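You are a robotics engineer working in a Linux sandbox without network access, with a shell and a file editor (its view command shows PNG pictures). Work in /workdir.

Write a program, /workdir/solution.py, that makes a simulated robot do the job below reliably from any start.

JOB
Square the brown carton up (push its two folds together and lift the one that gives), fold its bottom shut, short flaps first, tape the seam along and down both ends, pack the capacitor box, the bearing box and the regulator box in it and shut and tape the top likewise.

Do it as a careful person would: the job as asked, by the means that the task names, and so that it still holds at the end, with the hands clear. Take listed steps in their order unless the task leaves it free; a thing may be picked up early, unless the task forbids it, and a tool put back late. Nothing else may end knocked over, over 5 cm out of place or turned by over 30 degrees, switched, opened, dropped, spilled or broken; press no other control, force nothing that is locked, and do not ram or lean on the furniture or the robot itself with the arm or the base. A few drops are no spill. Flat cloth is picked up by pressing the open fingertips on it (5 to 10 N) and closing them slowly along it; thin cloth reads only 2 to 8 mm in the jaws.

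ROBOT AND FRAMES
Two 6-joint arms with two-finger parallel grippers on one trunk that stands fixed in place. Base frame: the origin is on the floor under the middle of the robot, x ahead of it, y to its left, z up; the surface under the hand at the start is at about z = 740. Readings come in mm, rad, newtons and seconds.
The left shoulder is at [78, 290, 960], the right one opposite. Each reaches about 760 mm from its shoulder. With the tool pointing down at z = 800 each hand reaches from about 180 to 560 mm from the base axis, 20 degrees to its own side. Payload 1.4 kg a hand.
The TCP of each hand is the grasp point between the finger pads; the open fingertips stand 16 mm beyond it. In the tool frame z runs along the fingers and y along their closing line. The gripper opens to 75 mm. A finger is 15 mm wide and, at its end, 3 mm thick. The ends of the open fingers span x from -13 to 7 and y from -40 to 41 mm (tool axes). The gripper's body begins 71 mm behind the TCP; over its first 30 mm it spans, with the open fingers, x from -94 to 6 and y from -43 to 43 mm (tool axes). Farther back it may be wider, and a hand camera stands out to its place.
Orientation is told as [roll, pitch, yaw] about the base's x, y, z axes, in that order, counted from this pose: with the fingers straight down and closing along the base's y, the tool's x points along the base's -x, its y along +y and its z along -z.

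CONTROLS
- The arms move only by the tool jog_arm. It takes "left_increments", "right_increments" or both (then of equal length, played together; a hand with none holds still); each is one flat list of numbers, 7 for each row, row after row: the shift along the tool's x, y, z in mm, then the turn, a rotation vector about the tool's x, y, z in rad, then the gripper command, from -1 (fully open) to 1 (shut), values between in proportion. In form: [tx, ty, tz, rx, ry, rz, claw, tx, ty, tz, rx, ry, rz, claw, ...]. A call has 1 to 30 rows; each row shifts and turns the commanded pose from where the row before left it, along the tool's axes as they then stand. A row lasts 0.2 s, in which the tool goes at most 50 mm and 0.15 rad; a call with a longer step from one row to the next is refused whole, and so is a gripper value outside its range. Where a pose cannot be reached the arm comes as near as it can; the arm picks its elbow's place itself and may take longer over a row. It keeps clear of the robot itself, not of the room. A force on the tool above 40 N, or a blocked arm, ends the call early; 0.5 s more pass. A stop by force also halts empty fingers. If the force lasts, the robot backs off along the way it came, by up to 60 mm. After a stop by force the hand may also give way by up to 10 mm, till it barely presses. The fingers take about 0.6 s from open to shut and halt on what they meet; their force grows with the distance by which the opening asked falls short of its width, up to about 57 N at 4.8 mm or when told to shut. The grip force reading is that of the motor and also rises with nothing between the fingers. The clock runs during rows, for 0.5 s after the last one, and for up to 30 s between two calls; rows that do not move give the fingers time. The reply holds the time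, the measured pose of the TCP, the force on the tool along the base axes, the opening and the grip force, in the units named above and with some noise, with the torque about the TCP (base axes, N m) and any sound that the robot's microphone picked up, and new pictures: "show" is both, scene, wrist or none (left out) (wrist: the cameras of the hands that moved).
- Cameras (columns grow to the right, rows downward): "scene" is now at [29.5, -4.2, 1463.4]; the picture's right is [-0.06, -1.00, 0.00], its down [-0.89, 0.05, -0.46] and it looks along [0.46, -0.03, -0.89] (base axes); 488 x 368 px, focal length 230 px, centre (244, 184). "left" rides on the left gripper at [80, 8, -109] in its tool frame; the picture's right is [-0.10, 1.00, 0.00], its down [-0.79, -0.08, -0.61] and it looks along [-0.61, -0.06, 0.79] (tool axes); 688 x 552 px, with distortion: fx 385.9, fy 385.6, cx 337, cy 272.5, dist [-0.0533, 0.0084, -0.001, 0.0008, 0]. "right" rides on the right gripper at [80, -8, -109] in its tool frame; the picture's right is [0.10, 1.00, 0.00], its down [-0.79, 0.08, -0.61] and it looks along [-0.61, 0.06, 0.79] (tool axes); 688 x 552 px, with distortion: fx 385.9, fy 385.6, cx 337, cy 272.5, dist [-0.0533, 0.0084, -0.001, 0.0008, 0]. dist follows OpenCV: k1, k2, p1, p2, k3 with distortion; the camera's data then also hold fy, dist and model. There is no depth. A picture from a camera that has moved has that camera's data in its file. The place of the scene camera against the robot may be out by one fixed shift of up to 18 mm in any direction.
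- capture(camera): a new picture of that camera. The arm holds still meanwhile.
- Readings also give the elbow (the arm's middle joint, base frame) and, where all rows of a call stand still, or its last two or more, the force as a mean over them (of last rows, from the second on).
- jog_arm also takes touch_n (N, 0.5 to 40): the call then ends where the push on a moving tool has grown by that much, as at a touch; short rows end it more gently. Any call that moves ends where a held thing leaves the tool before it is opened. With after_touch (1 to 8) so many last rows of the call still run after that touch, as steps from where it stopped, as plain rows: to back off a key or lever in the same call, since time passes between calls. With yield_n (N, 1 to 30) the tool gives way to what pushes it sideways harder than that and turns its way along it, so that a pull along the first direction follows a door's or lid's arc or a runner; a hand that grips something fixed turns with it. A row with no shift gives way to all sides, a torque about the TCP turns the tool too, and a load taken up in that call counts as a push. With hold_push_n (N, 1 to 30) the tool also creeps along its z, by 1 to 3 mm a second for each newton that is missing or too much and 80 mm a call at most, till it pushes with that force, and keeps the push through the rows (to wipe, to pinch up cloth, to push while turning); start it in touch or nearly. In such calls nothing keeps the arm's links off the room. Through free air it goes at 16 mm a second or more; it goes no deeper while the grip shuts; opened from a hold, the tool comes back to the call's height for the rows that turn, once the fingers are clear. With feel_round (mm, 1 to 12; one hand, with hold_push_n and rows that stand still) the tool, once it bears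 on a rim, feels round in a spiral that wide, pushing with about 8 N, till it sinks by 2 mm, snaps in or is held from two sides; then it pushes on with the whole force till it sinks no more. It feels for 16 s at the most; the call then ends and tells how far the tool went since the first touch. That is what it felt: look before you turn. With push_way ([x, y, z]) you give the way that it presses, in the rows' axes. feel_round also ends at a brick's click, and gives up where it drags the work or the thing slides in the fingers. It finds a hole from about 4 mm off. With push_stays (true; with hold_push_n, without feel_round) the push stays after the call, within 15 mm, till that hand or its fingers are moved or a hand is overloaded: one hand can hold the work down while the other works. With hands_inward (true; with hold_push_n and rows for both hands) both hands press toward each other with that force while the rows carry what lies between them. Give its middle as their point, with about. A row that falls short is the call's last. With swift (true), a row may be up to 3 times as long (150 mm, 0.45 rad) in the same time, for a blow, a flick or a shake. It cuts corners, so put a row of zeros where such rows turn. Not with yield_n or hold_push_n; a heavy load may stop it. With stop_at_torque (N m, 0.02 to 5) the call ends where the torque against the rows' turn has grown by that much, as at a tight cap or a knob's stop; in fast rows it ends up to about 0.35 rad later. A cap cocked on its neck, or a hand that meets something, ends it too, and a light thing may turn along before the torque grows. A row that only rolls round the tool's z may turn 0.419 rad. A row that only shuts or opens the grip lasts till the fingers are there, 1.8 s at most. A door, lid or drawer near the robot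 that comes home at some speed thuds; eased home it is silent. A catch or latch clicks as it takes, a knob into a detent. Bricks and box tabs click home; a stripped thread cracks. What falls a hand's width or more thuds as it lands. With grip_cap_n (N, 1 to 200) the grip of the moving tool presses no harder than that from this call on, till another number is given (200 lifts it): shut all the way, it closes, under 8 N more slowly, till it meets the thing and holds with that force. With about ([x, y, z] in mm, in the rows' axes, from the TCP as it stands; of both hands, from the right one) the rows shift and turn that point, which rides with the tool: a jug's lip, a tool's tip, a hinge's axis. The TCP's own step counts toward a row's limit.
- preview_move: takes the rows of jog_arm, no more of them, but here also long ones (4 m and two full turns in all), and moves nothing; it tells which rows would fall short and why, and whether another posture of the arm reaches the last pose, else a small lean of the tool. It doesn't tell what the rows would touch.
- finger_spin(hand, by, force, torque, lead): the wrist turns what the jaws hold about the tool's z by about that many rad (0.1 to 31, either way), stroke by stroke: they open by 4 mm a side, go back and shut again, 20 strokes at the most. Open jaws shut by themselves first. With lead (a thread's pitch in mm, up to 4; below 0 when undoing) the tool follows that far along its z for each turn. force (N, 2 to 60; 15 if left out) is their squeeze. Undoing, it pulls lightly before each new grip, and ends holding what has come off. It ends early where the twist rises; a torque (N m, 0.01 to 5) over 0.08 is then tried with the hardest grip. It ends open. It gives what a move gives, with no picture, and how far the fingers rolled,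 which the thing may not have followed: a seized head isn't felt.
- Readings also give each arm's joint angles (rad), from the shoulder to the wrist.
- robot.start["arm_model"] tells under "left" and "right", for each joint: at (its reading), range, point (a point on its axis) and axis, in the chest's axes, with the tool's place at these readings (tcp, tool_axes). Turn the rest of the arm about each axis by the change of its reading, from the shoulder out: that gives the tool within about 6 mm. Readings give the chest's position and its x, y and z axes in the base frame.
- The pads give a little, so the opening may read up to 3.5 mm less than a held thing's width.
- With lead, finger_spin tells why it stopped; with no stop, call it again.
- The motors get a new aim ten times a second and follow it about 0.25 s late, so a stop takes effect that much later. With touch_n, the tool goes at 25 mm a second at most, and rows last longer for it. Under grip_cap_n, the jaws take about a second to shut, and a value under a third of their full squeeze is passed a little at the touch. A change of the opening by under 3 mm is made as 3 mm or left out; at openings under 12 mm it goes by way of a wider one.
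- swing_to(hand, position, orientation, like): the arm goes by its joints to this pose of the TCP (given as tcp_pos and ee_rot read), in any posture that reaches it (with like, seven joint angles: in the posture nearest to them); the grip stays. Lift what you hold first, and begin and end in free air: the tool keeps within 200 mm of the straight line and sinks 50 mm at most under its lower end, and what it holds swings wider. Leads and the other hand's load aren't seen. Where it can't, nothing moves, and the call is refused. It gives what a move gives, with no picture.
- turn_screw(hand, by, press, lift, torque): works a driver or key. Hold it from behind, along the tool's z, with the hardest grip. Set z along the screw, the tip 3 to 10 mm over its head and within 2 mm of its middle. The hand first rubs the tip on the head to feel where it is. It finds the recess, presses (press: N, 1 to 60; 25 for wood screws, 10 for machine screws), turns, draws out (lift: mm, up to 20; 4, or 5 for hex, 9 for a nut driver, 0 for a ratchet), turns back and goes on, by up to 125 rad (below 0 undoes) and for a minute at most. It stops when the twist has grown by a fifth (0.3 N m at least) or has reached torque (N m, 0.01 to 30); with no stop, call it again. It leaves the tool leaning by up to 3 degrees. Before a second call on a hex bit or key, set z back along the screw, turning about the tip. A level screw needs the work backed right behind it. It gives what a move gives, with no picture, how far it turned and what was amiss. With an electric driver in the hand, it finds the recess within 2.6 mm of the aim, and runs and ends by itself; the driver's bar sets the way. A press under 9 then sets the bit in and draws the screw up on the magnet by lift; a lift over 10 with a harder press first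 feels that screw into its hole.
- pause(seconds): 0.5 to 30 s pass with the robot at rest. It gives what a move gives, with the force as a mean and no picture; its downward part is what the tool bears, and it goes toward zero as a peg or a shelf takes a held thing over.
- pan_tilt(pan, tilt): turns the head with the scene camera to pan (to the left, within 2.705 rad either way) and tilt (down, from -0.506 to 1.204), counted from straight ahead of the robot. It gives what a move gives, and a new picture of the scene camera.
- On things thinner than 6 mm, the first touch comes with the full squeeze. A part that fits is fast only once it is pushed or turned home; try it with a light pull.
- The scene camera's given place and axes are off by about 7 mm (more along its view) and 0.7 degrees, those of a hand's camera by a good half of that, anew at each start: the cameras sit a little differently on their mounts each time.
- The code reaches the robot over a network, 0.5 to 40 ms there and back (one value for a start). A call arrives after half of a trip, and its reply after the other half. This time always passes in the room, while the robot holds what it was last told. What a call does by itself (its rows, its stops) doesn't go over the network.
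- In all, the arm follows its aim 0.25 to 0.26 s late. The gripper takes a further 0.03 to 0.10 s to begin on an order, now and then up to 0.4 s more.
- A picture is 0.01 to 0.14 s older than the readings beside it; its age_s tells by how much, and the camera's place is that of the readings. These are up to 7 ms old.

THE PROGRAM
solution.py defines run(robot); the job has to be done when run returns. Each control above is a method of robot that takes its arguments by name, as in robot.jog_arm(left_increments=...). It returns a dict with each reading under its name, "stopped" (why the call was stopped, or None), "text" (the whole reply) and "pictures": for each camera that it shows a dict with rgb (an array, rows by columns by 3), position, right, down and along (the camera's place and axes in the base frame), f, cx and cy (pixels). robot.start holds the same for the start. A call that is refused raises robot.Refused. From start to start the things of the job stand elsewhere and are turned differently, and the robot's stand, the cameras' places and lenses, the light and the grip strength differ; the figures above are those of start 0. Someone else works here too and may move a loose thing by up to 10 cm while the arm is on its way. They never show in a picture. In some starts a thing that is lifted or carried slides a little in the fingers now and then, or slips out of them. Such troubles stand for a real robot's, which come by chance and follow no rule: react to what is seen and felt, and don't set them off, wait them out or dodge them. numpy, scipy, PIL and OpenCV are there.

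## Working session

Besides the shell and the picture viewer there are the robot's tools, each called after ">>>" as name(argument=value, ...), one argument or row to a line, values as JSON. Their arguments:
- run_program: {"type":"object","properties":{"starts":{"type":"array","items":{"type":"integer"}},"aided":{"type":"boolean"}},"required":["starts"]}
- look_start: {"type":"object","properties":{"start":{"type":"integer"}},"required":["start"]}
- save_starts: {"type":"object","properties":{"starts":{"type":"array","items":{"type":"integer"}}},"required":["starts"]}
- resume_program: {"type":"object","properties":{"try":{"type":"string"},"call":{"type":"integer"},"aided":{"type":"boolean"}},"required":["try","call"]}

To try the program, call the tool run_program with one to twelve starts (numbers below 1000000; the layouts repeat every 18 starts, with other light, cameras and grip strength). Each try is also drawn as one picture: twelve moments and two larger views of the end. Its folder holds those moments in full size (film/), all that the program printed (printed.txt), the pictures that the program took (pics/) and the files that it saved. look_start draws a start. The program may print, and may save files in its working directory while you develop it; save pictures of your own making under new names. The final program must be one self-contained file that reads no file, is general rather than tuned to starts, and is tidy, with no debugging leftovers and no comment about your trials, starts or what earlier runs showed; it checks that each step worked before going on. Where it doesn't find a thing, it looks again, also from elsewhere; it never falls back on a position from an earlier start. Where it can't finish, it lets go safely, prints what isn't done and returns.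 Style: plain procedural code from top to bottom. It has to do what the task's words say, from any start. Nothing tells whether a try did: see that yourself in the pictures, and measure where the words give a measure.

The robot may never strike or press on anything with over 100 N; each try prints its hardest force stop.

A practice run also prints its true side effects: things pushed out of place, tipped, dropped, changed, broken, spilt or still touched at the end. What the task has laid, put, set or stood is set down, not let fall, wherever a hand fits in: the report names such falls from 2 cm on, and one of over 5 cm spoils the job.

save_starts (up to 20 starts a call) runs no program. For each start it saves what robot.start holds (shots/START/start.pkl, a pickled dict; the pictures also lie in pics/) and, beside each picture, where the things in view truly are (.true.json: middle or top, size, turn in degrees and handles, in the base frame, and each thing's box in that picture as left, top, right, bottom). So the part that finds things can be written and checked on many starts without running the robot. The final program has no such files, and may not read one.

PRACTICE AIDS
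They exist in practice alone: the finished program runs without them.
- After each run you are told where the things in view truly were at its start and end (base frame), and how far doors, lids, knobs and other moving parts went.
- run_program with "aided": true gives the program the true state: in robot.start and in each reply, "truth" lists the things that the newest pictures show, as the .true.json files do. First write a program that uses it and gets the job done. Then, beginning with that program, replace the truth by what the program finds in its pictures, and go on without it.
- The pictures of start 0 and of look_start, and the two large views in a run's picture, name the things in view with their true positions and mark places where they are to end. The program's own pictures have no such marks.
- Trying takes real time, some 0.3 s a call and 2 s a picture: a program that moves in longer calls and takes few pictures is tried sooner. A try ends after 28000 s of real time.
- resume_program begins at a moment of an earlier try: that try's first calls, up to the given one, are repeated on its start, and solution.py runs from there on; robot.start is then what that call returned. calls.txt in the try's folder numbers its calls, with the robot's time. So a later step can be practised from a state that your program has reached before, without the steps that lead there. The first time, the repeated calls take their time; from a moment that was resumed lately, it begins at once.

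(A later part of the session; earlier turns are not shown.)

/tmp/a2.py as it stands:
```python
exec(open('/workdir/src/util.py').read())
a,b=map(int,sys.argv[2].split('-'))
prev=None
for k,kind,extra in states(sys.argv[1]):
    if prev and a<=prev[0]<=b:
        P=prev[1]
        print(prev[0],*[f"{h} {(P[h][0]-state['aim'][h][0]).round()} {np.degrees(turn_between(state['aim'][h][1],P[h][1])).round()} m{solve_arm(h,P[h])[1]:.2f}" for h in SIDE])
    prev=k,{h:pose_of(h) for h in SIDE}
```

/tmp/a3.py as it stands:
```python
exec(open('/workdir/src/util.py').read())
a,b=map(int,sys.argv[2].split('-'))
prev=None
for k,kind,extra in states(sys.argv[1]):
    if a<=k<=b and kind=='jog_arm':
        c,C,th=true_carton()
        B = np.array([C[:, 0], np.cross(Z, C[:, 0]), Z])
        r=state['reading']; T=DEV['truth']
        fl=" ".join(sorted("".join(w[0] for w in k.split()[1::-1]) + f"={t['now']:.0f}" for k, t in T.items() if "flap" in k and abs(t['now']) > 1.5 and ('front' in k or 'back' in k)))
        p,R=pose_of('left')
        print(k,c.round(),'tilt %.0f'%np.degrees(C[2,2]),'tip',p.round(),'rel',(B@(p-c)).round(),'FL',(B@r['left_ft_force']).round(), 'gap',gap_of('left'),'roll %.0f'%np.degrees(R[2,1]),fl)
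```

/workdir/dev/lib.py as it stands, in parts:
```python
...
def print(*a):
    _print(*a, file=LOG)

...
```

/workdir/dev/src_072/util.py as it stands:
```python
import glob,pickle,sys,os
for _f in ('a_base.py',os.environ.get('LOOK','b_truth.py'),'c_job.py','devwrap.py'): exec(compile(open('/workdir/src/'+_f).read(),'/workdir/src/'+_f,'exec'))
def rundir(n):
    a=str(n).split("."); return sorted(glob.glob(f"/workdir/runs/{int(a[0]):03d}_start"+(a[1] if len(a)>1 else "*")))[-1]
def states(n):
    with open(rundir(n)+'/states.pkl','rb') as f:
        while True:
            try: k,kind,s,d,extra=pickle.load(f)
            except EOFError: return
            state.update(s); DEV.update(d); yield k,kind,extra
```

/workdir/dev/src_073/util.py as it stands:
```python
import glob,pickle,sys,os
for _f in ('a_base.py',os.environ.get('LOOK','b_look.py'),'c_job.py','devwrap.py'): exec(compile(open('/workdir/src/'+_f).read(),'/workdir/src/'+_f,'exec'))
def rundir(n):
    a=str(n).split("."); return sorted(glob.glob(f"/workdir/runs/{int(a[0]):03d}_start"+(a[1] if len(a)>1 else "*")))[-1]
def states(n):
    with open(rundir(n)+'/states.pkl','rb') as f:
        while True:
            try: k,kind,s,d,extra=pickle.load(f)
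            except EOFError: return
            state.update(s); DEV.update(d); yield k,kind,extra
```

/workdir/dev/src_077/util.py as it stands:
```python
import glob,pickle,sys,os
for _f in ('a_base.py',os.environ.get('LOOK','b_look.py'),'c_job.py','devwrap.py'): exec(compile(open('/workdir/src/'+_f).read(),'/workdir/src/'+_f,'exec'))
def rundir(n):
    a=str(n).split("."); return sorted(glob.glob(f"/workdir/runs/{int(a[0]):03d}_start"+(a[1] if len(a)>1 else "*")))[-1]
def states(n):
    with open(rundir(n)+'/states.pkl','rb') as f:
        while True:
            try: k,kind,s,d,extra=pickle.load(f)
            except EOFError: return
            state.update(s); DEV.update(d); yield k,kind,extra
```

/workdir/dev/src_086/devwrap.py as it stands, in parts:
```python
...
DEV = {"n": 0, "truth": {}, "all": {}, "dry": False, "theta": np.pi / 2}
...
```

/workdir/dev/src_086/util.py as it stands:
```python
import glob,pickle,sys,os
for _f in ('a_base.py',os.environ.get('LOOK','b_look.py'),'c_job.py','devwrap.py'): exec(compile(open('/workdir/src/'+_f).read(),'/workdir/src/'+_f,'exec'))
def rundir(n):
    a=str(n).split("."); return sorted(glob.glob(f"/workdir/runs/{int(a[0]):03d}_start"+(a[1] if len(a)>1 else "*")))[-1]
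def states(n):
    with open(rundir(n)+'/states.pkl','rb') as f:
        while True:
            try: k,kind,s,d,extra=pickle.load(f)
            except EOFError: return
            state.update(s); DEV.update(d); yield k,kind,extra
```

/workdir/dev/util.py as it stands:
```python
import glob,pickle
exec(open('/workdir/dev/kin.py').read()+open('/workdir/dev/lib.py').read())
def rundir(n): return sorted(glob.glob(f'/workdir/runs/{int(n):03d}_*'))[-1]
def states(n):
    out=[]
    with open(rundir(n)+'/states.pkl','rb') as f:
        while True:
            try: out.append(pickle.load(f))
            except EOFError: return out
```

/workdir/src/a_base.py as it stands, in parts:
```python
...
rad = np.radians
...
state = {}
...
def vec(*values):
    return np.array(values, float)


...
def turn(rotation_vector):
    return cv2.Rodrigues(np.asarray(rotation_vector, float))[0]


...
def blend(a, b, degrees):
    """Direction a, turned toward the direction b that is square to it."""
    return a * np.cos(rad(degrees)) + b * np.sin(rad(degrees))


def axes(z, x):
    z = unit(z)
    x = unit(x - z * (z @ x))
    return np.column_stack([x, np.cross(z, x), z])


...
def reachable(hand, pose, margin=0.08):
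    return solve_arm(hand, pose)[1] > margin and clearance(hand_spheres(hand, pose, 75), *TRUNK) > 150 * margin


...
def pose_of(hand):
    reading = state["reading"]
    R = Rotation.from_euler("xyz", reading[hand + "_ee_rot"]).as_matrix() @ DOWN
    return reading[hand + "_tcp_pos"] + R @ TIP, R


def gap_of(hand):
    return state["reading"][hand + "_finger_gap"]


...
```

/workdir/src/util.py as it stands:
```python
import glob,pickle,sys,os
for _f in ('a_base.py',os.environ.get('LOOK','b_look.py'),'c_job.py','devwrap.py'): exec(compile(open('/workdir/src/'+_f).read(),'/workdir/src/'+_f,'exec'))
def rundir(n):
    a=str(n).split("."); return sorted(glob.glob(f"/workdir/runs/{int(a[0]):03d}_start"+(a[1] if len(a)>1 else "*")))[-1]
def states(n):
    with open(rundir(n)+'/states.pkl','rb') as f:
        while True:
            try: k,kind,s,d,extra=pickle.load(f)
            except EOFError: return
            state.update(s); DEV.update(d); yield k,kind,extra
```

```bash
cd /workdir/src; python3 /tmp/a3.py 87.48 476-504 | cut -c1-120; ./rl 087.48 478 490 | cut -c1-110; grep -n '' ../runs/087_start48/calls.txt | sed -n '501,505p' | cut -c1-150; ls ../runs/087_start48/film
```

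```text
477 [ 401. -270.  792.] tilt 0 tip [ 411. -188.  843.] rel [-62.  55.  51.] FL [-3. -0. 19.] gap 0.0 roll -49 bb=90 tb=9
478 [ 401. -270.  792.] tilt 0 tip [ 411. -188.  843.] rel [-62.  55.  51.] FL [-4. -1. 18.] gap 0.0 roll -49 bb=90 tb=9
479 [ 401. -270.  792.] tilt 0 tip [ 411. -188.  843.] rel [-62.  55.  51.] FL [-4. -0. 19.] gap 0.0 roll -49 bb=90 tb=9
480 [ 401. -270.  792.] tilt 0 tip [ 411. -188.  843.] rel [-62.  55.  51.] FL [-5. -1. 19.] gap 0.0 roll -49 bb=90 tb=9
481 [ 401. -270.  792.] tilt 0 tip [ 411. -188.  843.] rel [-62.  55.  51.] FL [-3. -1. 19.] gap 0.0 roll -49 bb=90 tb=9
482 [ 401. -270.  792.] tilt 0 tip [ 411. -188.  843.] rel [-62.  55.  51.] FL [-4. -1. 18.] gap 0.0 roll -49 bb=90 tb=9
483 [ 391. -252.  794.] tilt -1 tip [ 398. -172.  854.] rel [-61.  53.  60.] FL [ 8.  2. -5.] gap 0.0 roll -48 bb=90 tb=
484 [ 380. -300.  801.] tilt -4 tip [ 384. -224.  863.] rel [-61.  48.  62.] FL [-1.  0. -2.] gap 0.0 roll -48 bb=90 tb=
485 [ 380. -305.  792.] tilt -0 tip [ 386. -223.  842.] rel [-62.  54.  50.] FL [-5. -0. 18.] gap 0.0 roll -48 bb=90 tb=
486 [ 380. -305.  792.] tilt -0 tip [ 386. -223.  842.] rel [-62.  54.  50.] FL [-6.  0. 20.] gap 0.0 roll -48 bb=90 tb=
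487 [ 380. -305.  792.] tilt -0 tip [ 386. -223.  842.] rel [-62.  54.  50.] FL [-5. -0. 19.] gap 0.0 roll -48 bb=90 tb=
488 [ 380. -305.  792.] tilt -0 tip [ 386. -223.  842.] rel [-62.  54.  50.] FL [-5. -0. 19.] gap 0.0 roll -48 bb=90 tb=
489 [ 382. -308.  792.] tilt -0 tip [ 389. -226.  842.] rel [-63.  54.  49.] FL [-4. -1. 18.] gap 0.0 roll -48 bb=90 tb=
490 [ 382. -308.  792.] tilt -0 tip [ 389. -226.  842.] rel [-63.  54.  49.] FL [-3. -1. 17.] gap 0.0 roll -48 bb=90 tb=
491 [ 382. -308.  792.] tilt -0 tip [ 389. -226.  842.] rel [-63.  54.  49.] FL [-3. -0. 18.] gap 0.0 roll -48 bb=90 tb=
492 [ 383. -310.  792.] tilt -0 tip [ 390. -227.  842.] rel [-63.  54.  49.] FL [-2. -1. 17.] gap 0.0 roll -48 bb=90 tb=
493 [ 385. -311.  792.] tilt -0 tip [ 393. -229.  841.] rel [-63.  54.  49.] FL [-2.  0. 16.] gap 0.0 roll -48 bb=90 tb=
494 [ 386. -312.  792.] tilt -0 tip [ 394. -230.  841.] rel [-63.  54.  49.] FL [-1.  1. 16.] gap 0.0 roll -47 bb=90 tb=
495 [ 386. -312.  792.] tilt 0 tip [ 394. -230.  841.] rel [-63.  54.  49.] FL [-1.  0. 16.] gap 0.0 roll -48 bb=90 tb=9
496 [ 386. -312.  792.] tilt 0 tip [ 394. -230.  841.] rel [-63.  54.  49.] FL [-2. -0. 17.] gap 0.0 roll -48 bb=90 tb=9
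497 [ 386. -312.  792.] tilt 0 tip [ 394. -230.  841.] rel [-63.  54.  49.] FL [-1. -0. 16.] gap 0.0 roll -48 bb=90 tb=9
498 [ 386. -312.  792.] tilt 0 tip [ 394. -230.  841.] rel [-63.  54.  49.] FL [-2.  0. 16.] gap 0.0 roll -48 bb=90 tb=9
499 [ 386. -312.  792.] tilt 0 tip [ 394. -230.  841.] rel [-63.  54.  49.] FL [-1. -0. 16.] gap 0.0 roll -48 bb=90 tb=9
500 [ 386. -312.  792.] tilt 0 tip [ 394. -229.  841.] rel [-63.  54.  49.] FL [-2. -1. 17.] gap 0.0 roll -48 bb=90 tb=9
501 [ 386. -312.  792.] tilt 0 tip [ 394. -229.  841.] rel [-63.  54.  49.] FL [-0. -1. 17.] gap 0.0 roll -48 bb=90 tb=9
502 [ 362. -279.  805.] tilt -4 tip [ 372. -203.  871.] rel [-61.  52.  66.] FL [ 6.  1. -4.] gap 0.0 roll -48 bb=90 tb=
503 [495. 124. 792.] tilt -0 tip [ 319.  391. 1003.] rel [-239.  213.  210.] FL [3. 1. 2.] gap 0.0 roll -0 tb=90 tf=90
 478 [-90 14 54 0 8] [-4 -5 -7] [401 -270] r [-91 -9 15] 55 t [-90 -7 12]
 479 [-102 14 54 0 8] [-4 -3 -7] rip [401 -270] r [-102 -8 15] 56 t [-100 -6 12]
 480 [-108 15 54 0 5] [-4 -1 -7] [401 -270] r [-110 -5 15] 55 t [-108 -4 13]
 481 [-116 15 54 0 5] [-4 -2 -7] [401 -270] r [-135 3 -4] 50 t [-137 6 -9]
 482 [-131 -14 60 0 0] [-1 -3 -5] [401 -270] r [-139 -0 -16] 59 t [-137 5 -18]
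 486 [-139 -14 60 3 0] [-1 3 -15] [380 -305] r [-136 27 -0] 65 t [-137 33 -4]
 487 [-139 -14 60 3 0] [-1 7 -18] [380 -305] r [-135 29 -9] 65 t [-135 34 -13]
 488 [-139 -14 60 3 0] [-1 10 -19] [380 -305] r [-134 31 -13] 65 t [-134 38 -16]
 489 [-112 -16 60 7 0] [-1 11 -13] [382 -308] r [-127 39 -25] 62 t [-129 45 -26]
 490 [-112 -16 60 7 0] [-1 11 -8] [382 -308] r [-127 40 -24] 62 t [-129 48 -24]
501:501 772.7 s jog_arm
502:502 774.4 s jog_arm
503:503 778.6 s jog_arm
504:504 778.6 s capture
505:505 779.0 s capture
00_0s.png
01_103s.png
02_270s.png
03_380s.png
04_450s.png
05_520s.png
06_586s.png
07_644s.png
08_694s.png
09_741s.png
10_795s.png
11_811s.png
```

```bash
cd /workdir/src; python3 /tmp/a3.py 87.48 465-472 | cut -c1-100; echo; python3 /tmp/a3.py 87.48 207-212 | cut -c1-100; echo;  python3 /tmp/a3.py 87.48 222-227 | cut -c1-100; echo; python3 /tmp/a3.py 85.48 500-620 | grep 'gap 0.0 roll -4' | awk 'NR%9==1'| cut -c1-100|head -5; python3 /tmp/a2.py 87.48 468-469;  python3 /tmp/a2.py 87.48 210-211
```

```text
465 [ 401. -270.  792.] tilt 0 tip [ 376. -232.  837.] rel [-46.   2.  45.] FL [-0. -1. 16.] gap 42.
466 [ 401. -270.  792.] tilt 0 tip [ 376. -232.  837.] rel [-45.   2.  45.] FL [-1. -0. 16.] gap 42.
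467 [ 401. -270.  792.] tilt 0 tip [ 365. -217.  863.] rel [-64.   1.  70.] FL [ 5. -0.  0.] gap 42.
468 [ 401. -270.  792.] tilt 0 tip [ 411. -190.  874.] rel [-60.  54.  82.] FL [-8. -3.  2.] gap 0.0
469 [ 401. -270.  792.] tilt 0 tip [ 412. -188.  844.] rel [-61.  56.  51.] FL [-2.  0. 18.] gap 0.0
470 [ 401. -270.  792.] tilt 0 tip [ 411. -188.  843.] rel [-62.  56.  51.] FL [-4. -1. 19.] gap 0.0
471 [ 401. -270.  792.] tilt 0 tip [ 411. -188.  843.] rel [-62.  56.  51.] FL [-4. -1. 19.] gap 0.0
472 [ 401. -270.  792.] tilt 0 tip [ 411. -188.  843.] rel [-62.  56.  51.] FL [-4. -1. 19.] gap 0.0

207 [ 403. -271.  866.] tilt -0 tip [ 418. -191.  946.] rel [-57.  59.  80.] FL [-8. -4. -1.] gap 0.
208 [ 402. -271.  866.] tilt -0 tip [ 418. -190.  917.] rel [-57.  60.  51.] FL [-4. -0. 18.] gap 0.
209 [ 402. -271.  866.] tilt -0 tip [ 418. -190.  917.] rel [-57.  60.  51.] FL [-3. -1. 18.] gap 0.
210 [ 402. -271.  866.] tilt -0 tip [ 418. -190.  917.] rel [-57.  60.  51.] FL [-4. -1. 18.] gap 0.
211 [ 402. -271.  866.] tilt -0 tip [ 418. -190.  917.] rel [-57.  60.  51.] FL [-4. -2. 18.] gap 0.
212 [ 402. -271.  866.] tilt -0 tip [ 418. -190.  917.] rel [-57.  60.  51.] FL [-4. -2. 17.] gap 0.

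222 [ 402. -271.  866.] tilt -0 tip [ 418. -190.  917.] rel [-57.  60.  51.] FL [-3. -1. 18.] gap 0.
223 [ 402. -270.  866.] tilt -0 tip [ 403. -176.  941.] rel [-76.  56.  75.] FL [ 7.  3. -1.] gap 0.
224 [ 402. -270.  866.] tilt -0 tip [ 384. -229.  950.] rel [-44.   9.  83.] FL [-10.  -2.  -1.] gap
225 [ 401. -271.  866.] tilt -0 tip [ 385. -228.  916.] rel [-45.  12.  49.] FL [-6. -0. 17.] gap 0.
226 [ 401. -271.  866.] tilt -0 tip [ 385. -228.  915.] rel [-45.  12.  49.] FL [-4. -1. 18.] gap 0.
227 [ 404. -274.  866.] tilt -0 tip [ 388. -230.  915.] rel [-45.  11.  49.] FL [-3.  0. 17.] gap 0.

524 [ 420. -248.  793.] tilt 1 tip [ 402. -205.  897.] rel [-47.  -4. 104.] FL [-5. -8.  3.] gap 0.0
534 [ 430. -241.  793.] tilt -0 tip [ 394. -200.  846.] rel [-47. -27.  53.] FL [ 2. -4. 14.] gap 0.
543 [ 430. -241.  793.] tilt -0 tip [ 395. -199.  847.] rel [-47. -27.  54.] FL [ 2. -3. 12.] gap 0.
612 [ 407. -268.  793.] tilt -0 tip [ 422. -187.  873.] rel [-59.  57.  80.] FL [-7. -4.  1.] gap 0.
468 left [-3. -1.  5.] [-1. -0.  0.] m0.38 right [15. -2. 34.] [ 1. -5. -4.] m0.76
469 left [ 23. -50. 127.] [15. -6. 10.] m0.40 right [15. -2. 33.] [ 1. -5. -4.] m0.75
210 left [ 16. -44. 129.] [16. -7. 11.] m0.25 right [ 5. -1. 16.] [ 1. -3. -1.] m0.99
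211 left [ 16. -44. 129.] [16. -7. 11.] m0.25 right [ 6. -2. 18.] [ 1. -3. -1.] m0.93
```

View /workdir/runs/087_start48/film/09_741s.png

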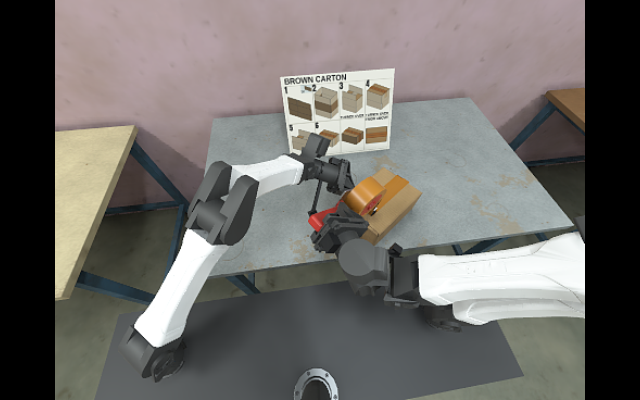

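```bash
cd /workdir/src; sed -n '/^def crease_long_flap/,/^def carrying_gun/p' c_job.py; ../l 087.55 | awk '$1>=405 && $1<=470' | cut -c1-150; ../l 087.62 | awk '$1>=160 || /v gun/' | cut -c1-150
```

```text
def crease_long_flap(name):
    """Pinches the left end of a long flap, slides the carton to the taping place and rolls the flap over its hinge."""
    look_at_carton()
    carton, side = state["carton"], 1 if name == "far" else -1
    if carton["flaps"][name]:
        return

    def pinch(angle, depth=19, radius=61):
        along, across = carton_axes()
        up = blend(Z, -side * across, angle)
        swing = turn(max(rad(-88) - carton["yaw"], 0) * Z)
        return long_hinge(side) + (depth - LENGTH / 2) * along + radius * up, swing @ axes(along - 0.35 * up, -up)

    move({"left": route("left", pinch(0, -40, 100)) + [pinch(0, -30, 60)]}, opening=45)
    confirm_carton()
    move({"left": [pinch(0)]}, step=20)
    take_hold("left", "long flap", BOARD)
    carton.update(FAR_CREASE_SITE if side > 0 else TAPE_SITE)
    move({"left": [pinch(0)]}, step=20, spin=0.08)
    along, across = carton_axes()
    move({"left": [loaded("left", pinch(angle), -7 * Z, long_hinge(side) - 30 * along, side * min(angle / 40, 0.35) * along)
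                   for angle in (0, 0, 10, 20, 35, 50, 65, 82)]}, step=10, spin=0.1)
    ask("pause", seconds=6)
    note("rolled", np.degrees(turn_between(pinch(82)[1], pose_of("left")[1])))
    require(np.linalg.norm(turn_between(pinch(82)[1], pose_of("left")[1])) < rad(25), f"the {name} long flap did not fold")
    carton["flaps"][name] = 43.0
    move({"left": [pinch(65), pinch(43)]}, step=12)
    grip("left", 30)
    move({"left": [pinch(43, -40)]})


# ---------------------------------------------------------------- the tape gun

def gun_grasp(place, yaw):
    return place + turn(yaw * Z) @ GUN_GRASP[0], turn(yaw * Z) @ GUN_GRASP[1]


def gun_near(place, yaw):
    return np.linalg.norm((state["gun"][0] - place)[:2]) < 32 and abs(wrapped(heading(state["gun"][1]) - yaw)) < rad(13)


def lead_gun(path):
    """Takes the resting gun by its handle at the first pose, leads it through the others and lets go."""
    move({"right": route("right", above("right", path[0], 130)) + [above("right", path[0], 75)]}, opening=70)
    offset = gun_offset()
    path = [shifted(pose, offset) for pose in path]
    move({"right": [shifted(path[0], 40 * Z), path[0]]}, step=20)
    take_hold("right", "tape gun's handle", 27)
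    move({"right": [loaded("right", pose, 3 * Z) for pose in path] + path[-1:]}, step=20, spin=0.1)
    grip("right", 70)
    move({"right": [leaned_into_reach("right", shifted(path[-1], height * Z - 40 * path[-1][1][:, 2])) for height in (10, 80)]})
    step_aside("right")


def shift_gun(goal, goal_yaw):
    """Slides the gun to a place, and turns it as far toward a direction as the wrist allows."""
    place, G = state["gun"]
    shift, choices = (goal - place) * (1, 1, 0), []
    for way, share in itertools.product((1, -1), np.linspace(0, 1, 9)):
        path = []
        for t in np.linspace(0, 1, 6):
            swing = turn(t * share * wrapped(goal_yaw - heading(G)) * Z)
            tip = place + t * (shift + 12 * unit(shift)) + swing @ G @ GUN_HANDLE - 13 * Z
            out = (tip - (60, -300, 0)) * (1, 1, 0)
            pointing = blend(-Z, unit(out), np.interp(np.linalg.norm(out), (420, 600), (0, 45)))
            path.append((tip, axes(pointing, way * swing @ G @ X * (1, 1, 0))))
        choices.append((all(reachable("right", pose, 0.06) for pose in path), share, path))
    lead_gun(max(choices, key=lambda choice: choice[:2])[2])


def roll_gun_over():
    """Rolls the gun about its handle, away from the carton, onto its edge."""
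    place, G = state["gun"]
    handle, axis, path = place + G @ GUN_HANDLE, unit(G @ X * (1, 1, 0)), []
    for angle in rad(np.linspace(0, 72, 7)):
        origin, rolled = resting_gun(turn(angle * axis) @ G, (0, 0, 0))
        R = turn(angle * axis) @ axes(-Z, -axis)
        path.append((vec(*handle[:2], (origin + rolled @ GUN_HANDLE)[2]) + 10 * R[:, 2], R))
    lead_gun(path)


def tip_gun():
    """Nudges the gun off its edge with a fingertip on its roll: right side up, where there is room for that."""
    place, G = state["gun"]
    hub = place + G @ GUN_HUB

    def room(way):
        return min(inside_table(hub + 90 * way), np.linalg.norm(hub + 90 * way - state["carton"]["at"]) - 150, 20)

    way, R = max((-G[:, 2], G[:, 2]), key=room), axes(-Z, (60, -300, 0) - hub)
    over, beside, through, clear = (leaned_into_reach("right", (hub + reach * way + height * Z, R))
                                    for reach, height in ((-70, 150), (-60, 38), (30, 45), (0, 150)))
    move({"right": route("right", over) + [beside]}, opening=0)
    move({"right": [through, clear]}, step=15)
    step_aside("right")


def bring_gun(site):
    """Gets the gun to lie right side up at a site."""
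    for _ in range(9):
        locate_gun()
        facing = round(state["gun"][1][2, 2])
        goal = site if facing > 0 else GUN_ROLLING_SITE
        if not facing:
            tip_gun()
        elif not gun_near(*goal):
            shift_gun(*goal)
        elif facing < 0:
            roll_gun_over()
        else:
            return
    raise RuntimeError("the tape gun does not come to its place")


def carrying_gun(pose, force=0 * Z):
 408 offset carton left [3 -7 4] [-3 1 1] 0.94 [364 -20]
 422 folded left 183 5 | w=87 tb=-3 tl=172 tr=96 [364 -19 792] yaw -90 cap [-1 -29 -56] 2/3 reg [1 -24 -4] -0/3
 428 == take the tape gun for the top t=631 real=862 | w=87 tl=91 [365 -16 792] yaw -90
 431 offset tape gun right [10 -8 6] [-2 -5 -1] 0.68 [365 -16]
 434 gun held [-7 -10 4]
 436 == fold the far long flap of the top t=646 real=879 | w=87 tl=91 [365 -16 792] yaw -90 cap [-0 -29 -56] 2/3 reg [0 -24 -5] -0/3
 444 rolled [1.9 1 -1.1] | w=87 tf=82 tl=91 tr=96 [418 -186 792] yaw -82 cap [-1 -29 -56] 1/3 reg [-0 -24 -5] -1/3
 447 == fold the near long flap of the top t=672 real=932 | w=87 tf=45 tl=91 tr=96 [418 -189 792] yaw -82 cap [-1 -29 -56] 1/3 reg [0 -24 -4] -1/3
 455 rolled [6.8 -6.1 9.5] | w=87 tb=54 tf=46 tl=91 tr=96 [435 -278 834] yaw -49 tilt [11 68 19] cap [-2 -29 -56] 2/24 reg [1 -24 -4] -0/24
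 458 == tape the top t=697 real=986 | w=87 tb=30 tf=46 tl=91 tr=96 [400 -263 792] yaw -55
 462 offset carton left [1 4 3] [0 -1 -2] 0.82 [400 -263]
 469 pressed [-17.2 -19.1 -5.9] | w=87 tb=30 tf=47 tl=91 tr=96 [420 -256 792] yaw -60
 470 !! the long flaps did not shut | w=87 tb=30 tf=47 tl=91 tr=96 [420 -256 792] yaw -60
 169 folded right 175 5 | w=87 bf=-4 bl=90 br=172 [364 -26 871] yaw -91 tilt [-0 -87 3]
 175 == take the tape gun for the bottom t=259 real=301 | w=87 bl=90 [371 -26 866] yaw -91
 178 offset tape gun right [10 6 -3] [-3 -7 1] 0.92 [371 -26]
 180 !! the tape gun's handle was missed | w=87 bl=90 [371 -26 866] yaw -91
 192 offset tape gun right [12 2 -8] [-2 -6 0] 0.94 [371 -26]
 194 !! the tape gun's handle was missed | w=87 bl=90 [371 -26 866] yaw -91
 206 offset tape gun right [6 4 -10] [0 -9 -1] 0.94 [371 -26]
 208 !! the tape gun's handle was missed | w=87 bl=90 [371 -26 866] yaw -91
require:319 < take_hold:297 < lead_gun:1082 < shift_gun:1102 < bring_gun:1141 < take_gun:1193 < attempt:1535 RuntimeError("the tape gun's handle was m
 208 failed | w=87 bl=90 [371 -26 866] yaw -91
```

```bash
cd /workdir/src; python3 /tmp/a3.py 87.55 447-458 | cut -c1-130; echo; python3 /tmp/a3.py 87.48 427-438 | cut -c1-130; grep -h rolled ../runs/08[5-7]*/log.txt | awk '{print $3,$4,$5}' | tr '\n' ' '; cat vt.py | head -40; ls ../runs/087_start55/c04[45]* ../runs/087_start62/c01[78]*; grep -v '^ *$' ../runs/087_start55/calls.txt | sed -n '453,456p'; ls ../runs/087_start55/film
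```

```text
447 [ 418. -189.  792.] tilt 0 tip [437. -36. 883.] rel [-149.   40.   90.] FL [ 3.  3. -2.] gap 29.6 roll 38 tf=45
449 [ 418. -189.  792.] tilt 0 tip [319. -66. 909.] rel [-136.  -81.  117.] FL [-1.  0.  2.] gap 44.6 roll 1 tf=45
451 [ 418. -189.  792.] tilt 0 tip [ 324. -113.  909.] rel [-88. -82. 116.] FL [-3. -2.  1.] gap 44.6 roll 1 tf=45
452 [ 416. -188.  792.] tilt 0 tip [ 323. -114.  909.] rel [-89. -80. 116.] FL [-3. -0. -1.] gap 2.6 roll 0 tb=-2 tf=45
453 [ 413. -241.  794.] tilt -0 tip [ 297. -223.  908.] rel [-84. -80. 114.] FL [-4.  3.  2.] gap 2.6 roll 1 tb=-2 tf=45
454 [ 435. -278.  834.] tilt 18 tip [ 369. -195.  900.] rel [-91.   5.  66.] FL [-3.  4. 16.] gap 3.1 roll -55 tb=54 tf=46
456 [ 401. -264.  793.] tilt -0 tip [ 324. -211.  893.] rel [-88. -31. 101.] FL [2. 0. 0.] gap 2.6 roll -39 tb=42 tf=46
457 [ 401. -264.  792.] tilt -0 tip [ 324. -210.  892.] rel [-88. -31. 100.] FL [ 1. -1. -1.] gap 29.6 roll -39 tb=32 tf=46
458 [ 400. -263.  792.] tilt 0 tip [ 290. -159.  882.] rel [-149.  -30.   90.] FL [ 3.  0. -2.] gap 29.6 roll -39 tb=30 tf=46

427 [ 416. -193.  792.] tilt 0 tip [434. -36. 881.] rel [-153.   39.   89.] FL [ 2.  2. -1.] gap 29.4 roll 39 bf=90 tf=46
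429 [ 416. -193.  792.] tilt -0 tip [322. -61. 907.] rel [-143.  -75.  114.] FL [1. 1. 1.] gap 44.4 roll 0 tf=46
431 [ 416. -193.  792.] tilt -0 tip [ 326. -106.  907.] rel [-98. -77. 115.] FL [-3. -2.  1.] gap 44.4 roll 0 tf=46
432 [ 417. -191.  792.] tilt -0 tip [ 325. -106.  907.] rel [-98. -79. 115.] FL [-1. -1.  1.] gap 2.4 roll -1 tb=-3 tf=46
433 [ 411. -251.  794.] tilt -1 tip [ 294. -222.  906.] rel [-92. -76. 112.] FL [-4.  2.  3.] gap 2.4 roll 1 tb=-4 tf=46
434 [ 403. -268.  792.] tilt -0 tip [ 349. -192.  845.] rel [-94.   1.  53.] FL [1. 3. 7.] gap 2.4 roll -57 tb=81 tf=48
436 [ 401. -270.  792.] tilt -0 tip [ 329. -206.  892.] rel [-94. -24. 100.] FL [1. 1. 0.] gap 2.4 roll -40 tb=41 tf=48
437 [ 401. -270.  792.] tilt -0 tip [ 326. -205.  887.] rel [-97. -25.  94.] FL [-1.  0.  0.] gap 30.3 roll -39 tb=41 tf=48
438 [ 401. -270.  792.] tilt -0 tip [ 288. -160.  881.] rel [-155.  -31.   89.] FL [ 4.  0. -2.] gap 30.3 roll -39 tb=41 tf=48
[ 3.3 1.4 [-2.7 -0.6 -2.6] [ 3.5 1.2 [-2.4 -2.4 -1.8] [-0.4 0.4 -1.4] [ 0.9 1.1 [-0.2 0.6 -1.1] [ 1.1 2.4 [-1.2 -0.1 0.6] [ 0.8 1.3 [-1.4 -1.5 1.2] [ 1.2 2.8 [0.2 0.6 0.8] [-1.1 1.1 -1.4] [ 1.9 0.8 [-1.5 -0. -0.7] [ 2.3 0.2 [-1.9 0.5 -1.2] [ 2.1 1. [-1.6 -0.9 -1.7] [0.7 0.7 0.2] [-1.1 0.1 -0.4] [ 1.1 -0.6 [-1.1 -0.5 -0.6] [-1. -0.1 1.1] [ 0.2 0.8 [ 3.2 0.8 [-2.7 -1. -2.4] [-0.5 0.9 -1.6] [ 1. 1.3 [-0.5 0.7 -0.5] [ 1.3 2. [0.2 0.5 1.1] [-1.2 0.5 -0.8] [ 1.9 0.8 [-1.7 -0.5 -0.6] [0.6 0.7 0.3] [-1.2 0.1 -0.6] [-1.1 0.1 0.8] [0.4 0.5 0.1] [-0.5 -1.8 0.7] [ 0.2 0.6 [ 0.2 0.3 [ 0.9 1. [ 0.9 -0.3 [ 0.8 0. [-0.3 0.6 0. [ 0.2 0.5 [-0.3 -1.1 0.5] [ 0.4 0.8 [ 3.1 1.7 [-2.6 -0.8 -2.6] [ 3.7 0.6 [-2.6 -3.2 -2.1] [-0.4 0.7 -1.5] [ 1.1 1.9 [-0.2 0. -0.8] [ 1.2 2.1 [0.4 0.6 0.9] [-1. 1.9 -0.9] [ 0.7 -1.1 [-1.3 0.7 -1.7] [ 1.8 0.9 [-1.4 -0.5 -1.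 [ 1.9 1. [ 6.8 -6.1 [0.9 0.6 0.1] [-1.2 0. -0.6] [ 0.9 -0.7 [-1.3 -0.4 -0.3] import os; 
exec(open('/workdir/src/util.py').read()); DEV['quiet']=1
def pics(run,cams=('scene',)):
    W={}
    for k,kind,extra in states(run):
        if kind in('capture','pan_tilt'):
            for c,p in extra.items():
                if c in cams:
                    p=dict(p,rgb=cv2.imread(f'{rundir(run)}/c{k:04d}_{c}.png')[:,:,::-1].copy())
                    if int(str(run).split('.')[0])<73:
                        state['white']=W; state['mounts']=MOUNTS; state['handled']=set()
                        if 't' not in W:
                            state['bare table']=vec(*itertools.product(range(280, 570, 10), range(-620, 330, 10), [TABLE]))
                            if c=='scene': find_table(view_of(c,p)); W['t']=state['table']
                        state['table']=W.get('t')
                    if 'carton' in state:
                        state['carton'].setdefault('floor',state['carton'].get('taped',False))
                        if state['carton']['stance']=='flat': state['carton']['stance']='lying'
                    yield k,c,p
MOUNTS={}
tiles=[]
def tile(view,shape,text='',size=320,pad=.15,colour=None):
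    im=(cv2.cvtColor(view['hsv'],cv2.COLOR_HSV2BGR)*140).clip(0,255).astype(np.uint8)
    if colour: im=cv2.cvtColor((evidence(view,colour)*127+128).astype(np.uint8),cv2.COLOR_GRAY2BGR)
    P=[project(view,c) for _,c in shape]; A=np.vstack(P).clip(0,im.shape[1::-1]); m=(A.min(0)+A.max(0))/2; r=np.ptp(A,axis=0).max()*(.5+pad)+1; s=size/2/r
    im=cv2.warpAffine(im,np.array([[s,0,size/2-s*m[0]],[0,s,size/2-s*m[1]]]),(size,size),flags=cv2.INTER_CUBIC)
    for p in P: cv2.polylines(im,[cv2.convexHull((((p-m)*s+size/2)*16).clip(-1e6,1e6).astype(np.int32))],True,(0,255,0),1,cv2.LINE_AA,4)
    cv2.putText(im,text,(3,13),0,.45,(255,255,0),1); tiles.append(im)
def sheet(cols=5):
    T=tiles+[tiles[0]*0]*(-len(tiles)%cols); cv2.imwrite('/workdir/pics/s.png',np.vstack([np.hstack(T[i:i+cols]) for i in range(0,len(T),cols)]))
def mount_from_truth(run):
    MOUNTS.clear(); k,c,p=next(pics(run)); v=view_of(c,p); P=[];Q=[]
    for n in BOXES: t=DEV['all'][n]; P.append(vec(*t['centre'][:2],TABLE)); Q.append(project(v,box_in(v,n)[0]))
    t=DEV['all'].get('red tape gun')
    if t and gun_in(v): P.append(vec(*t['centre'])); Q.append(project(v,gun_in(v)[0]))
    sp=vec([9],[.008])
    def mis(u):
        s,t=sp*u.reshape(2,3); return np.r_[(project(dict(v,place=v['place']+v['axes']@s,axes=v['axes']@turn(t)),vec(*P))-Q).ravel(),u]
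    MOUNTS['scene']=sp*least_squares(mis,np.zeros(6)).x.reshape(2,3)
../runs/087_start55/c0448_scene.png
../runs/087_start55/c0450_scene.png
../runs/087_start55/c0459_scene.png
../runs/087_start62/c0175_scene.png
../runs/087_start62/c0176_scene.png
../runs/087_start62/c0178_right.png
453 679.2 s jog_arm
454 685.5 s jog_arm
455 692.0 s pause
456 695.0 s jog_arm
00_0s.png
01_122s.png
02_274s.png
03_408s.png
04_455s.png
05_527s.png
06_631s.png
07_672s.png
08_712s.png
09_748s.png
10_787s.png
11_815s.png
```

```bash
cd /workdir/src; cat > /tmp/g.py <<'E'
exec(open('/workdir/src/util.py').read())
a,b=map(int,sys.argv[2].split('-'))
for k,kind,extra in states(sys.argv[1]):
    if a<=k<=b and kind=='jog_arm':
        t=DEV['all'].get('red tape gun'); p,R=pose_of('right'); r=state['reading']
        print(k,'gun',t['centre'],t['yaw'],t.get('tilt',''),'tip',p.round(),'rel',((p-t['centre'])@turn(rad(t['yaw'])*Z)).round(),'z',R[:,2].round(1),'F',np.round(r['right_ft_force']),'gap',gap_of('right'))
E
python3 /tmp/g.py 87.62 176-194 | cut -c1-170; python3 - <<'E'
exec(open('/workdir/src/util.py').read())
for k,kind,extra in states('87.62'):
    if 15<=k<=20 and kind=='jog_arm':
        t=DEV['all']['regulator box']; p,R=pose_of('left'); print(k,t['centre'],t['yaw'],p.round(),R[:,2].round(1),gap_of('left'),state['reading']['left_ft_force'])
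E
../l 087.62 | sed -n '1,14p' | cut -c1-120; sed -n '/^def box_grasp/,/^def release_box/p' c_job.py
```

```text
177 gun [541.0, -646.0, 769.0] 31.0 0 tip [ 471. -694.  838.] rel [-85.  -5.  69.] z [ 0.4 -0.4 -0.8] F [-1.  1.  2.] gap 70.2
179 gun [541.0, -646.0, 769.0] 31.0 0 tip [ 483. -687.  761.] rel [-71.  -5.  -8.] z [ 0.4 -0.4 -0.8] F [-2.  1.  1.] gap 70.2
180 gun [541.0, -644.0, 769.0] 42.0 0 tip [ 487. -692.  767.] rel [-72.   1.  -2.] z [ 0.5 -0.4 -0.8] F [-0.  0.  1.] gap 0.0
181 gun [541.0, -644.0, 769.0] 42.0 0 tip [ 485. -693.  766.] rel [-74.   1.  -3.] z [ 0.5 -0.4 -0.8] F [-1.  1. -0.] gap 0.0
182 gun [541.0, -644.0, 769.0] 42.0 0 tip [ 485. -692.  766.] rel [-74.   1.  -3.] z [ 0.5 -0.4 -0.8] F [ 0. -0. -0.] gap 12.1
183 gun [541.0, -644.0, 769.0] 42.0 0 tip [ 476. -681.  840.] rel [-73.  16.  71.] z [ 0.5 -0.4 -0.8] F [ 0.  0. -1.] gap 12.1
184 gun [541.0, -644.0, 769.0] 42.0 0 tip [ 473. -679.  837.] rel [-74.  19.  68.] z [ 0.5 -0.4 -0.8] F [ 1. -2. -0.] gap 74.9
185 gun [541.0, -644.0, 769.0] 42.0 0 tip [ 219. -527.  998.] rel [-160.  302.  229.] z [ 0.2 -0.2 -1. ] F [ 1.  0. -1.] gap 74.9
186 gun [541.0, -644.0, 769.0] 42.0 0 tip [ 219. -526.  998.] rel [-161.  303.  229.] z [ 0.2 -0.2 -1. ] F [ 0. -0. -0.] gap 74.9
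187 gun [541.0, -644.0, 769.0] 42.0 0 tip [ 219. -526.  998.] rel [-161.  303.  229.] z [ 0.2 -0.2 -1. ] F [-0. -0.  0.] gap 74.9
188 gun [541.0, -644.0, 769.0] 42.0 0 tip [ 219. -526.  998.] rel [-161.  303.  229.] z [ 0.2 -0.2 -1. ] F [ 1. -1. -0.] gap 74.9
189 gun [541.0, -644.0, 769.0] 42.0 0 tip [ 219. -526.  998.] rel [-161.  303.  229.] z [ 0.2 -0.2 -1. ] F [ 1. -1.  1.] gap 74.9
191 gun [541.0, -644.0, 769.0] 42.0 0 tip [ 480. -703.  839.] rel [-85.  -4.  70.] z [ 0.5 -0.5 -0.8] F [ 0. -1.  1.] gap 69.8
193 gun [541.0, -644.0, 769.0] 42.0 0 tip [ 495. -700.  759.] rel [-72. -11. -10.] z [ 0.5 -0.5 -0.8] F [-4.  2.  4.] gap 69.8
194 gun [533.0, -645.0, 769.0] 62.0 0 tip [ 501. -707.  769.] rel [-70.  -1.   0.] z [ 0.5 -0.5 -0.7] F [0. 0. 2.] gap 0.0
15 [539.0, 108.0, 763.0] -100.0 [550. 105. 828.] [ 0. -0. -1.] 74.9 [-6.8, 2.2, -0.5]
17 [503.0, 179.0, 762.0] -97.0 [543. 113. 777.] [ 0. -0. -1.] 74.9 [-0.1, -0.2, 1.7]
18 [503.0, 179.0, 762.0] -97.0 [539. 116. 764.] [ 0. -0. -1.] 74.9 [3.7, -1.2, 3.2]
19 [504.0, 179.0, 762.0] -97.0 [538. 119. 761.] [ 0. -0. -1.] 0.0 [1.4, -0.5, 0.3]
20 [504.0, 179.0, 762.0] -97.0 [537. 118. 761.] [ 0. -0. -1.] 0.0 [-3.0, 0.7, 0.0]
#### 087_start62
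 0 == find the things t=0 real=0 | w=2 [522 -266 746] yaw -103
 13 == clear the work place t=14 real=17 | w=2 [522 -267 746] yaw -103
 19 !! the regulator box was missed | w=2 [522 -267 746] yaw -103
 34 held regulator box [-6 1 1]
 43 held bearing box [1 1 0]
 53 held capacitor box [2 1 0]
 59 == square the carton up t=85 real=85 | w=2 [522 -267 746] yaw -103
 76 == stand the carton bottom up t=125 real=131 | w=76 [438 -88 817] yaw -95
 83 tipped | w=70 bb=9 tb=2 [367 -125 867] yaw -93
 87 == fold the short flaps of the bottom t=147 real=151 | w=70 [363 -125 866] yaw -93
 96 offset carton right [-13 -6 5] [-1 2 7] 0.94 [358 -54]
 112 folded right 155 5 | w=86 bf=-9 br=143 tf=3 [368 -27 866] yaw -91
 127 offset carton left [-9 6 -2] [2 -0 -6] 0.94 [369 -19]
def box_grasp(name):
    """The most upright grasp that is within reach and clear of the other things: pose and span, or None."""
    place, yaw, size = state["boxes"][name]
    obstacles = carton_walls() + [box for other, box in state["boxes"].items() if other != name]
    choices = []
    for quarter, tilt, twist in itertools.product(range(4), range(-40, 31, 10), (0, -12, 12)):
        span = size[1 - quarter % 2]
        along = turn((yaw + quarter * np.pi / 2 + rad(twist)) * Z) @ X
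        R = axes(blend(-Z, along, -tilt), along)
        pose = place + max(12, size[2] - 18) * Z - (5 + tilt / 5) * along, R
        if span < 55 and reachable("left", pose, 0.13):
            spheres = hand_spheres("left", pose, span + 25)
            room = min([clearance(spheres, *obstacle) for obstacle in obstacles] + [12])
            cost = abs(tilt) + 2 * abs(twist) - 5 * room + abs(solve_arm("left", pose)[0][5])
            choices.append((cost, pose, span))
    return min(choices, key=lambda choice: choice[0])[1:] if choices else None


def above(hand, pose, height):
    return leaned_into_reach(hand, shifted(pose, height * Z))


def draw_nearer(name):
    """Drags a box that no grasp reaches toward the shoulder, with the fingertips on its top."""
    top = state["boxes"][name][0] + state["boxes"][name][2] * Z
    out = unit((top - (60, 300, 0)) * (1, 1, 0))
    pose = leaned_into_reach("left", (top + 5 * out, axes(-Z, -out)))
    press = -3 * Z
    move({"left": route("left", above("left", pose, 50))}, opening=15)
    move({"left": [loaded("left", pose, press), loaded("left", shifted(pose, -90 * out), press),
                   shifted(pose, 60 * Z - 90 * out)]}, step=15)
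    step_aside("left")
    locate_boxes()


def take_box(name):
    """Picks a box up with the left hand and notes the grasp in the box's own frame."""
    for _ in range(3):
        if not box_grasp(name):
            draw_nearer(name)
    grasp, expected = box_grasp(name), state["boxes"][name][0]
    require(grasp, f"the {name} cannot be reached")
    move({"left": route("left", above("left", grasp[0], 100), above("left", grasp[0], 55))}, opening=75)
    seen = box_in(look("left"), name, expected[2])
    require(seen and np.linalg.norm(seen[0] - expected) < 30, f"the {name} was moved")
    state["boxes"][name] = seen
    pose, span = box_grasp(name) or grasp
    move({"left": route("left", above("left", pose, 45)) + [pose]}, step=25, opening=span + 25)
    settle("left", pose, 4)
    take_hold("left", name, span, BOX_GRIP)
    note("held", name)
    place, yaw, size = state["boxes"].pop(name)
    state["handled"].add(name)
    state["box in hand"] = name, size, turn(-yaw * Z) @ (pose_of("left")[0] - place), turn(-yaw * Z) @ pose[1]
    move({"left": [above("left", pose_of("left"), 80)]})


def release_box(spare):
```

```bash
cd /workdir/src; python3 - <<'E'
exec(open('/workdir/src/util.py').read())
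for d in range(420,701,30):
    row=[]
    for ang in (0,45,90,135,180):
        best=None
        for lean in range(0,70,2):
            out=turn(rad(-35)*Z)@X; tip=vec(60,-300,754)+d*out
            p=blend(-Z,out,lean)
            if reachable('right',(tip,axes(p,turn(rad(ang)*Z)@out)),0.12) and reachable('right',(tip+40*Z,axes(p,turn(rad(ang)*Z)@out)),0.03): best=lean;break
        row.append(best)
    print(d,row)
E
grep -h 'offset tape gun' ../runs/08[4-7]*/log.txt | sed 's/.*right//' | awk '{print $1,$2,$3}' | tr -d '[]' | awk '{z[NR]=$3} END{for(i=1;i<=NR;i++) printf "%s ", z[i]}'
```

```text
420 [None, None, 0, 0, 0]
450 [None, None, 0, 0, 0]
480 [None, 64, 0, 0, 2]
510 [None, 64, 0, 6, 8]
540 [None, 64, 6, 12, 14]
570 [None, 66, 12, 18, 22]
600 [None, 66, 18, 26, 28]
630 [None, 66, 26, 32, 34]
660 [None, 66, 34, 40, 42]
690 [None, 66, 42, 48, 50]
           -4. -4. -7. -3. -9.           3. 5.           -4. -8. -9. 2.         -6. -7. -6.      -4.  1. 0. 1.        -5. -9. -9.   6.     -3. -8.  
```

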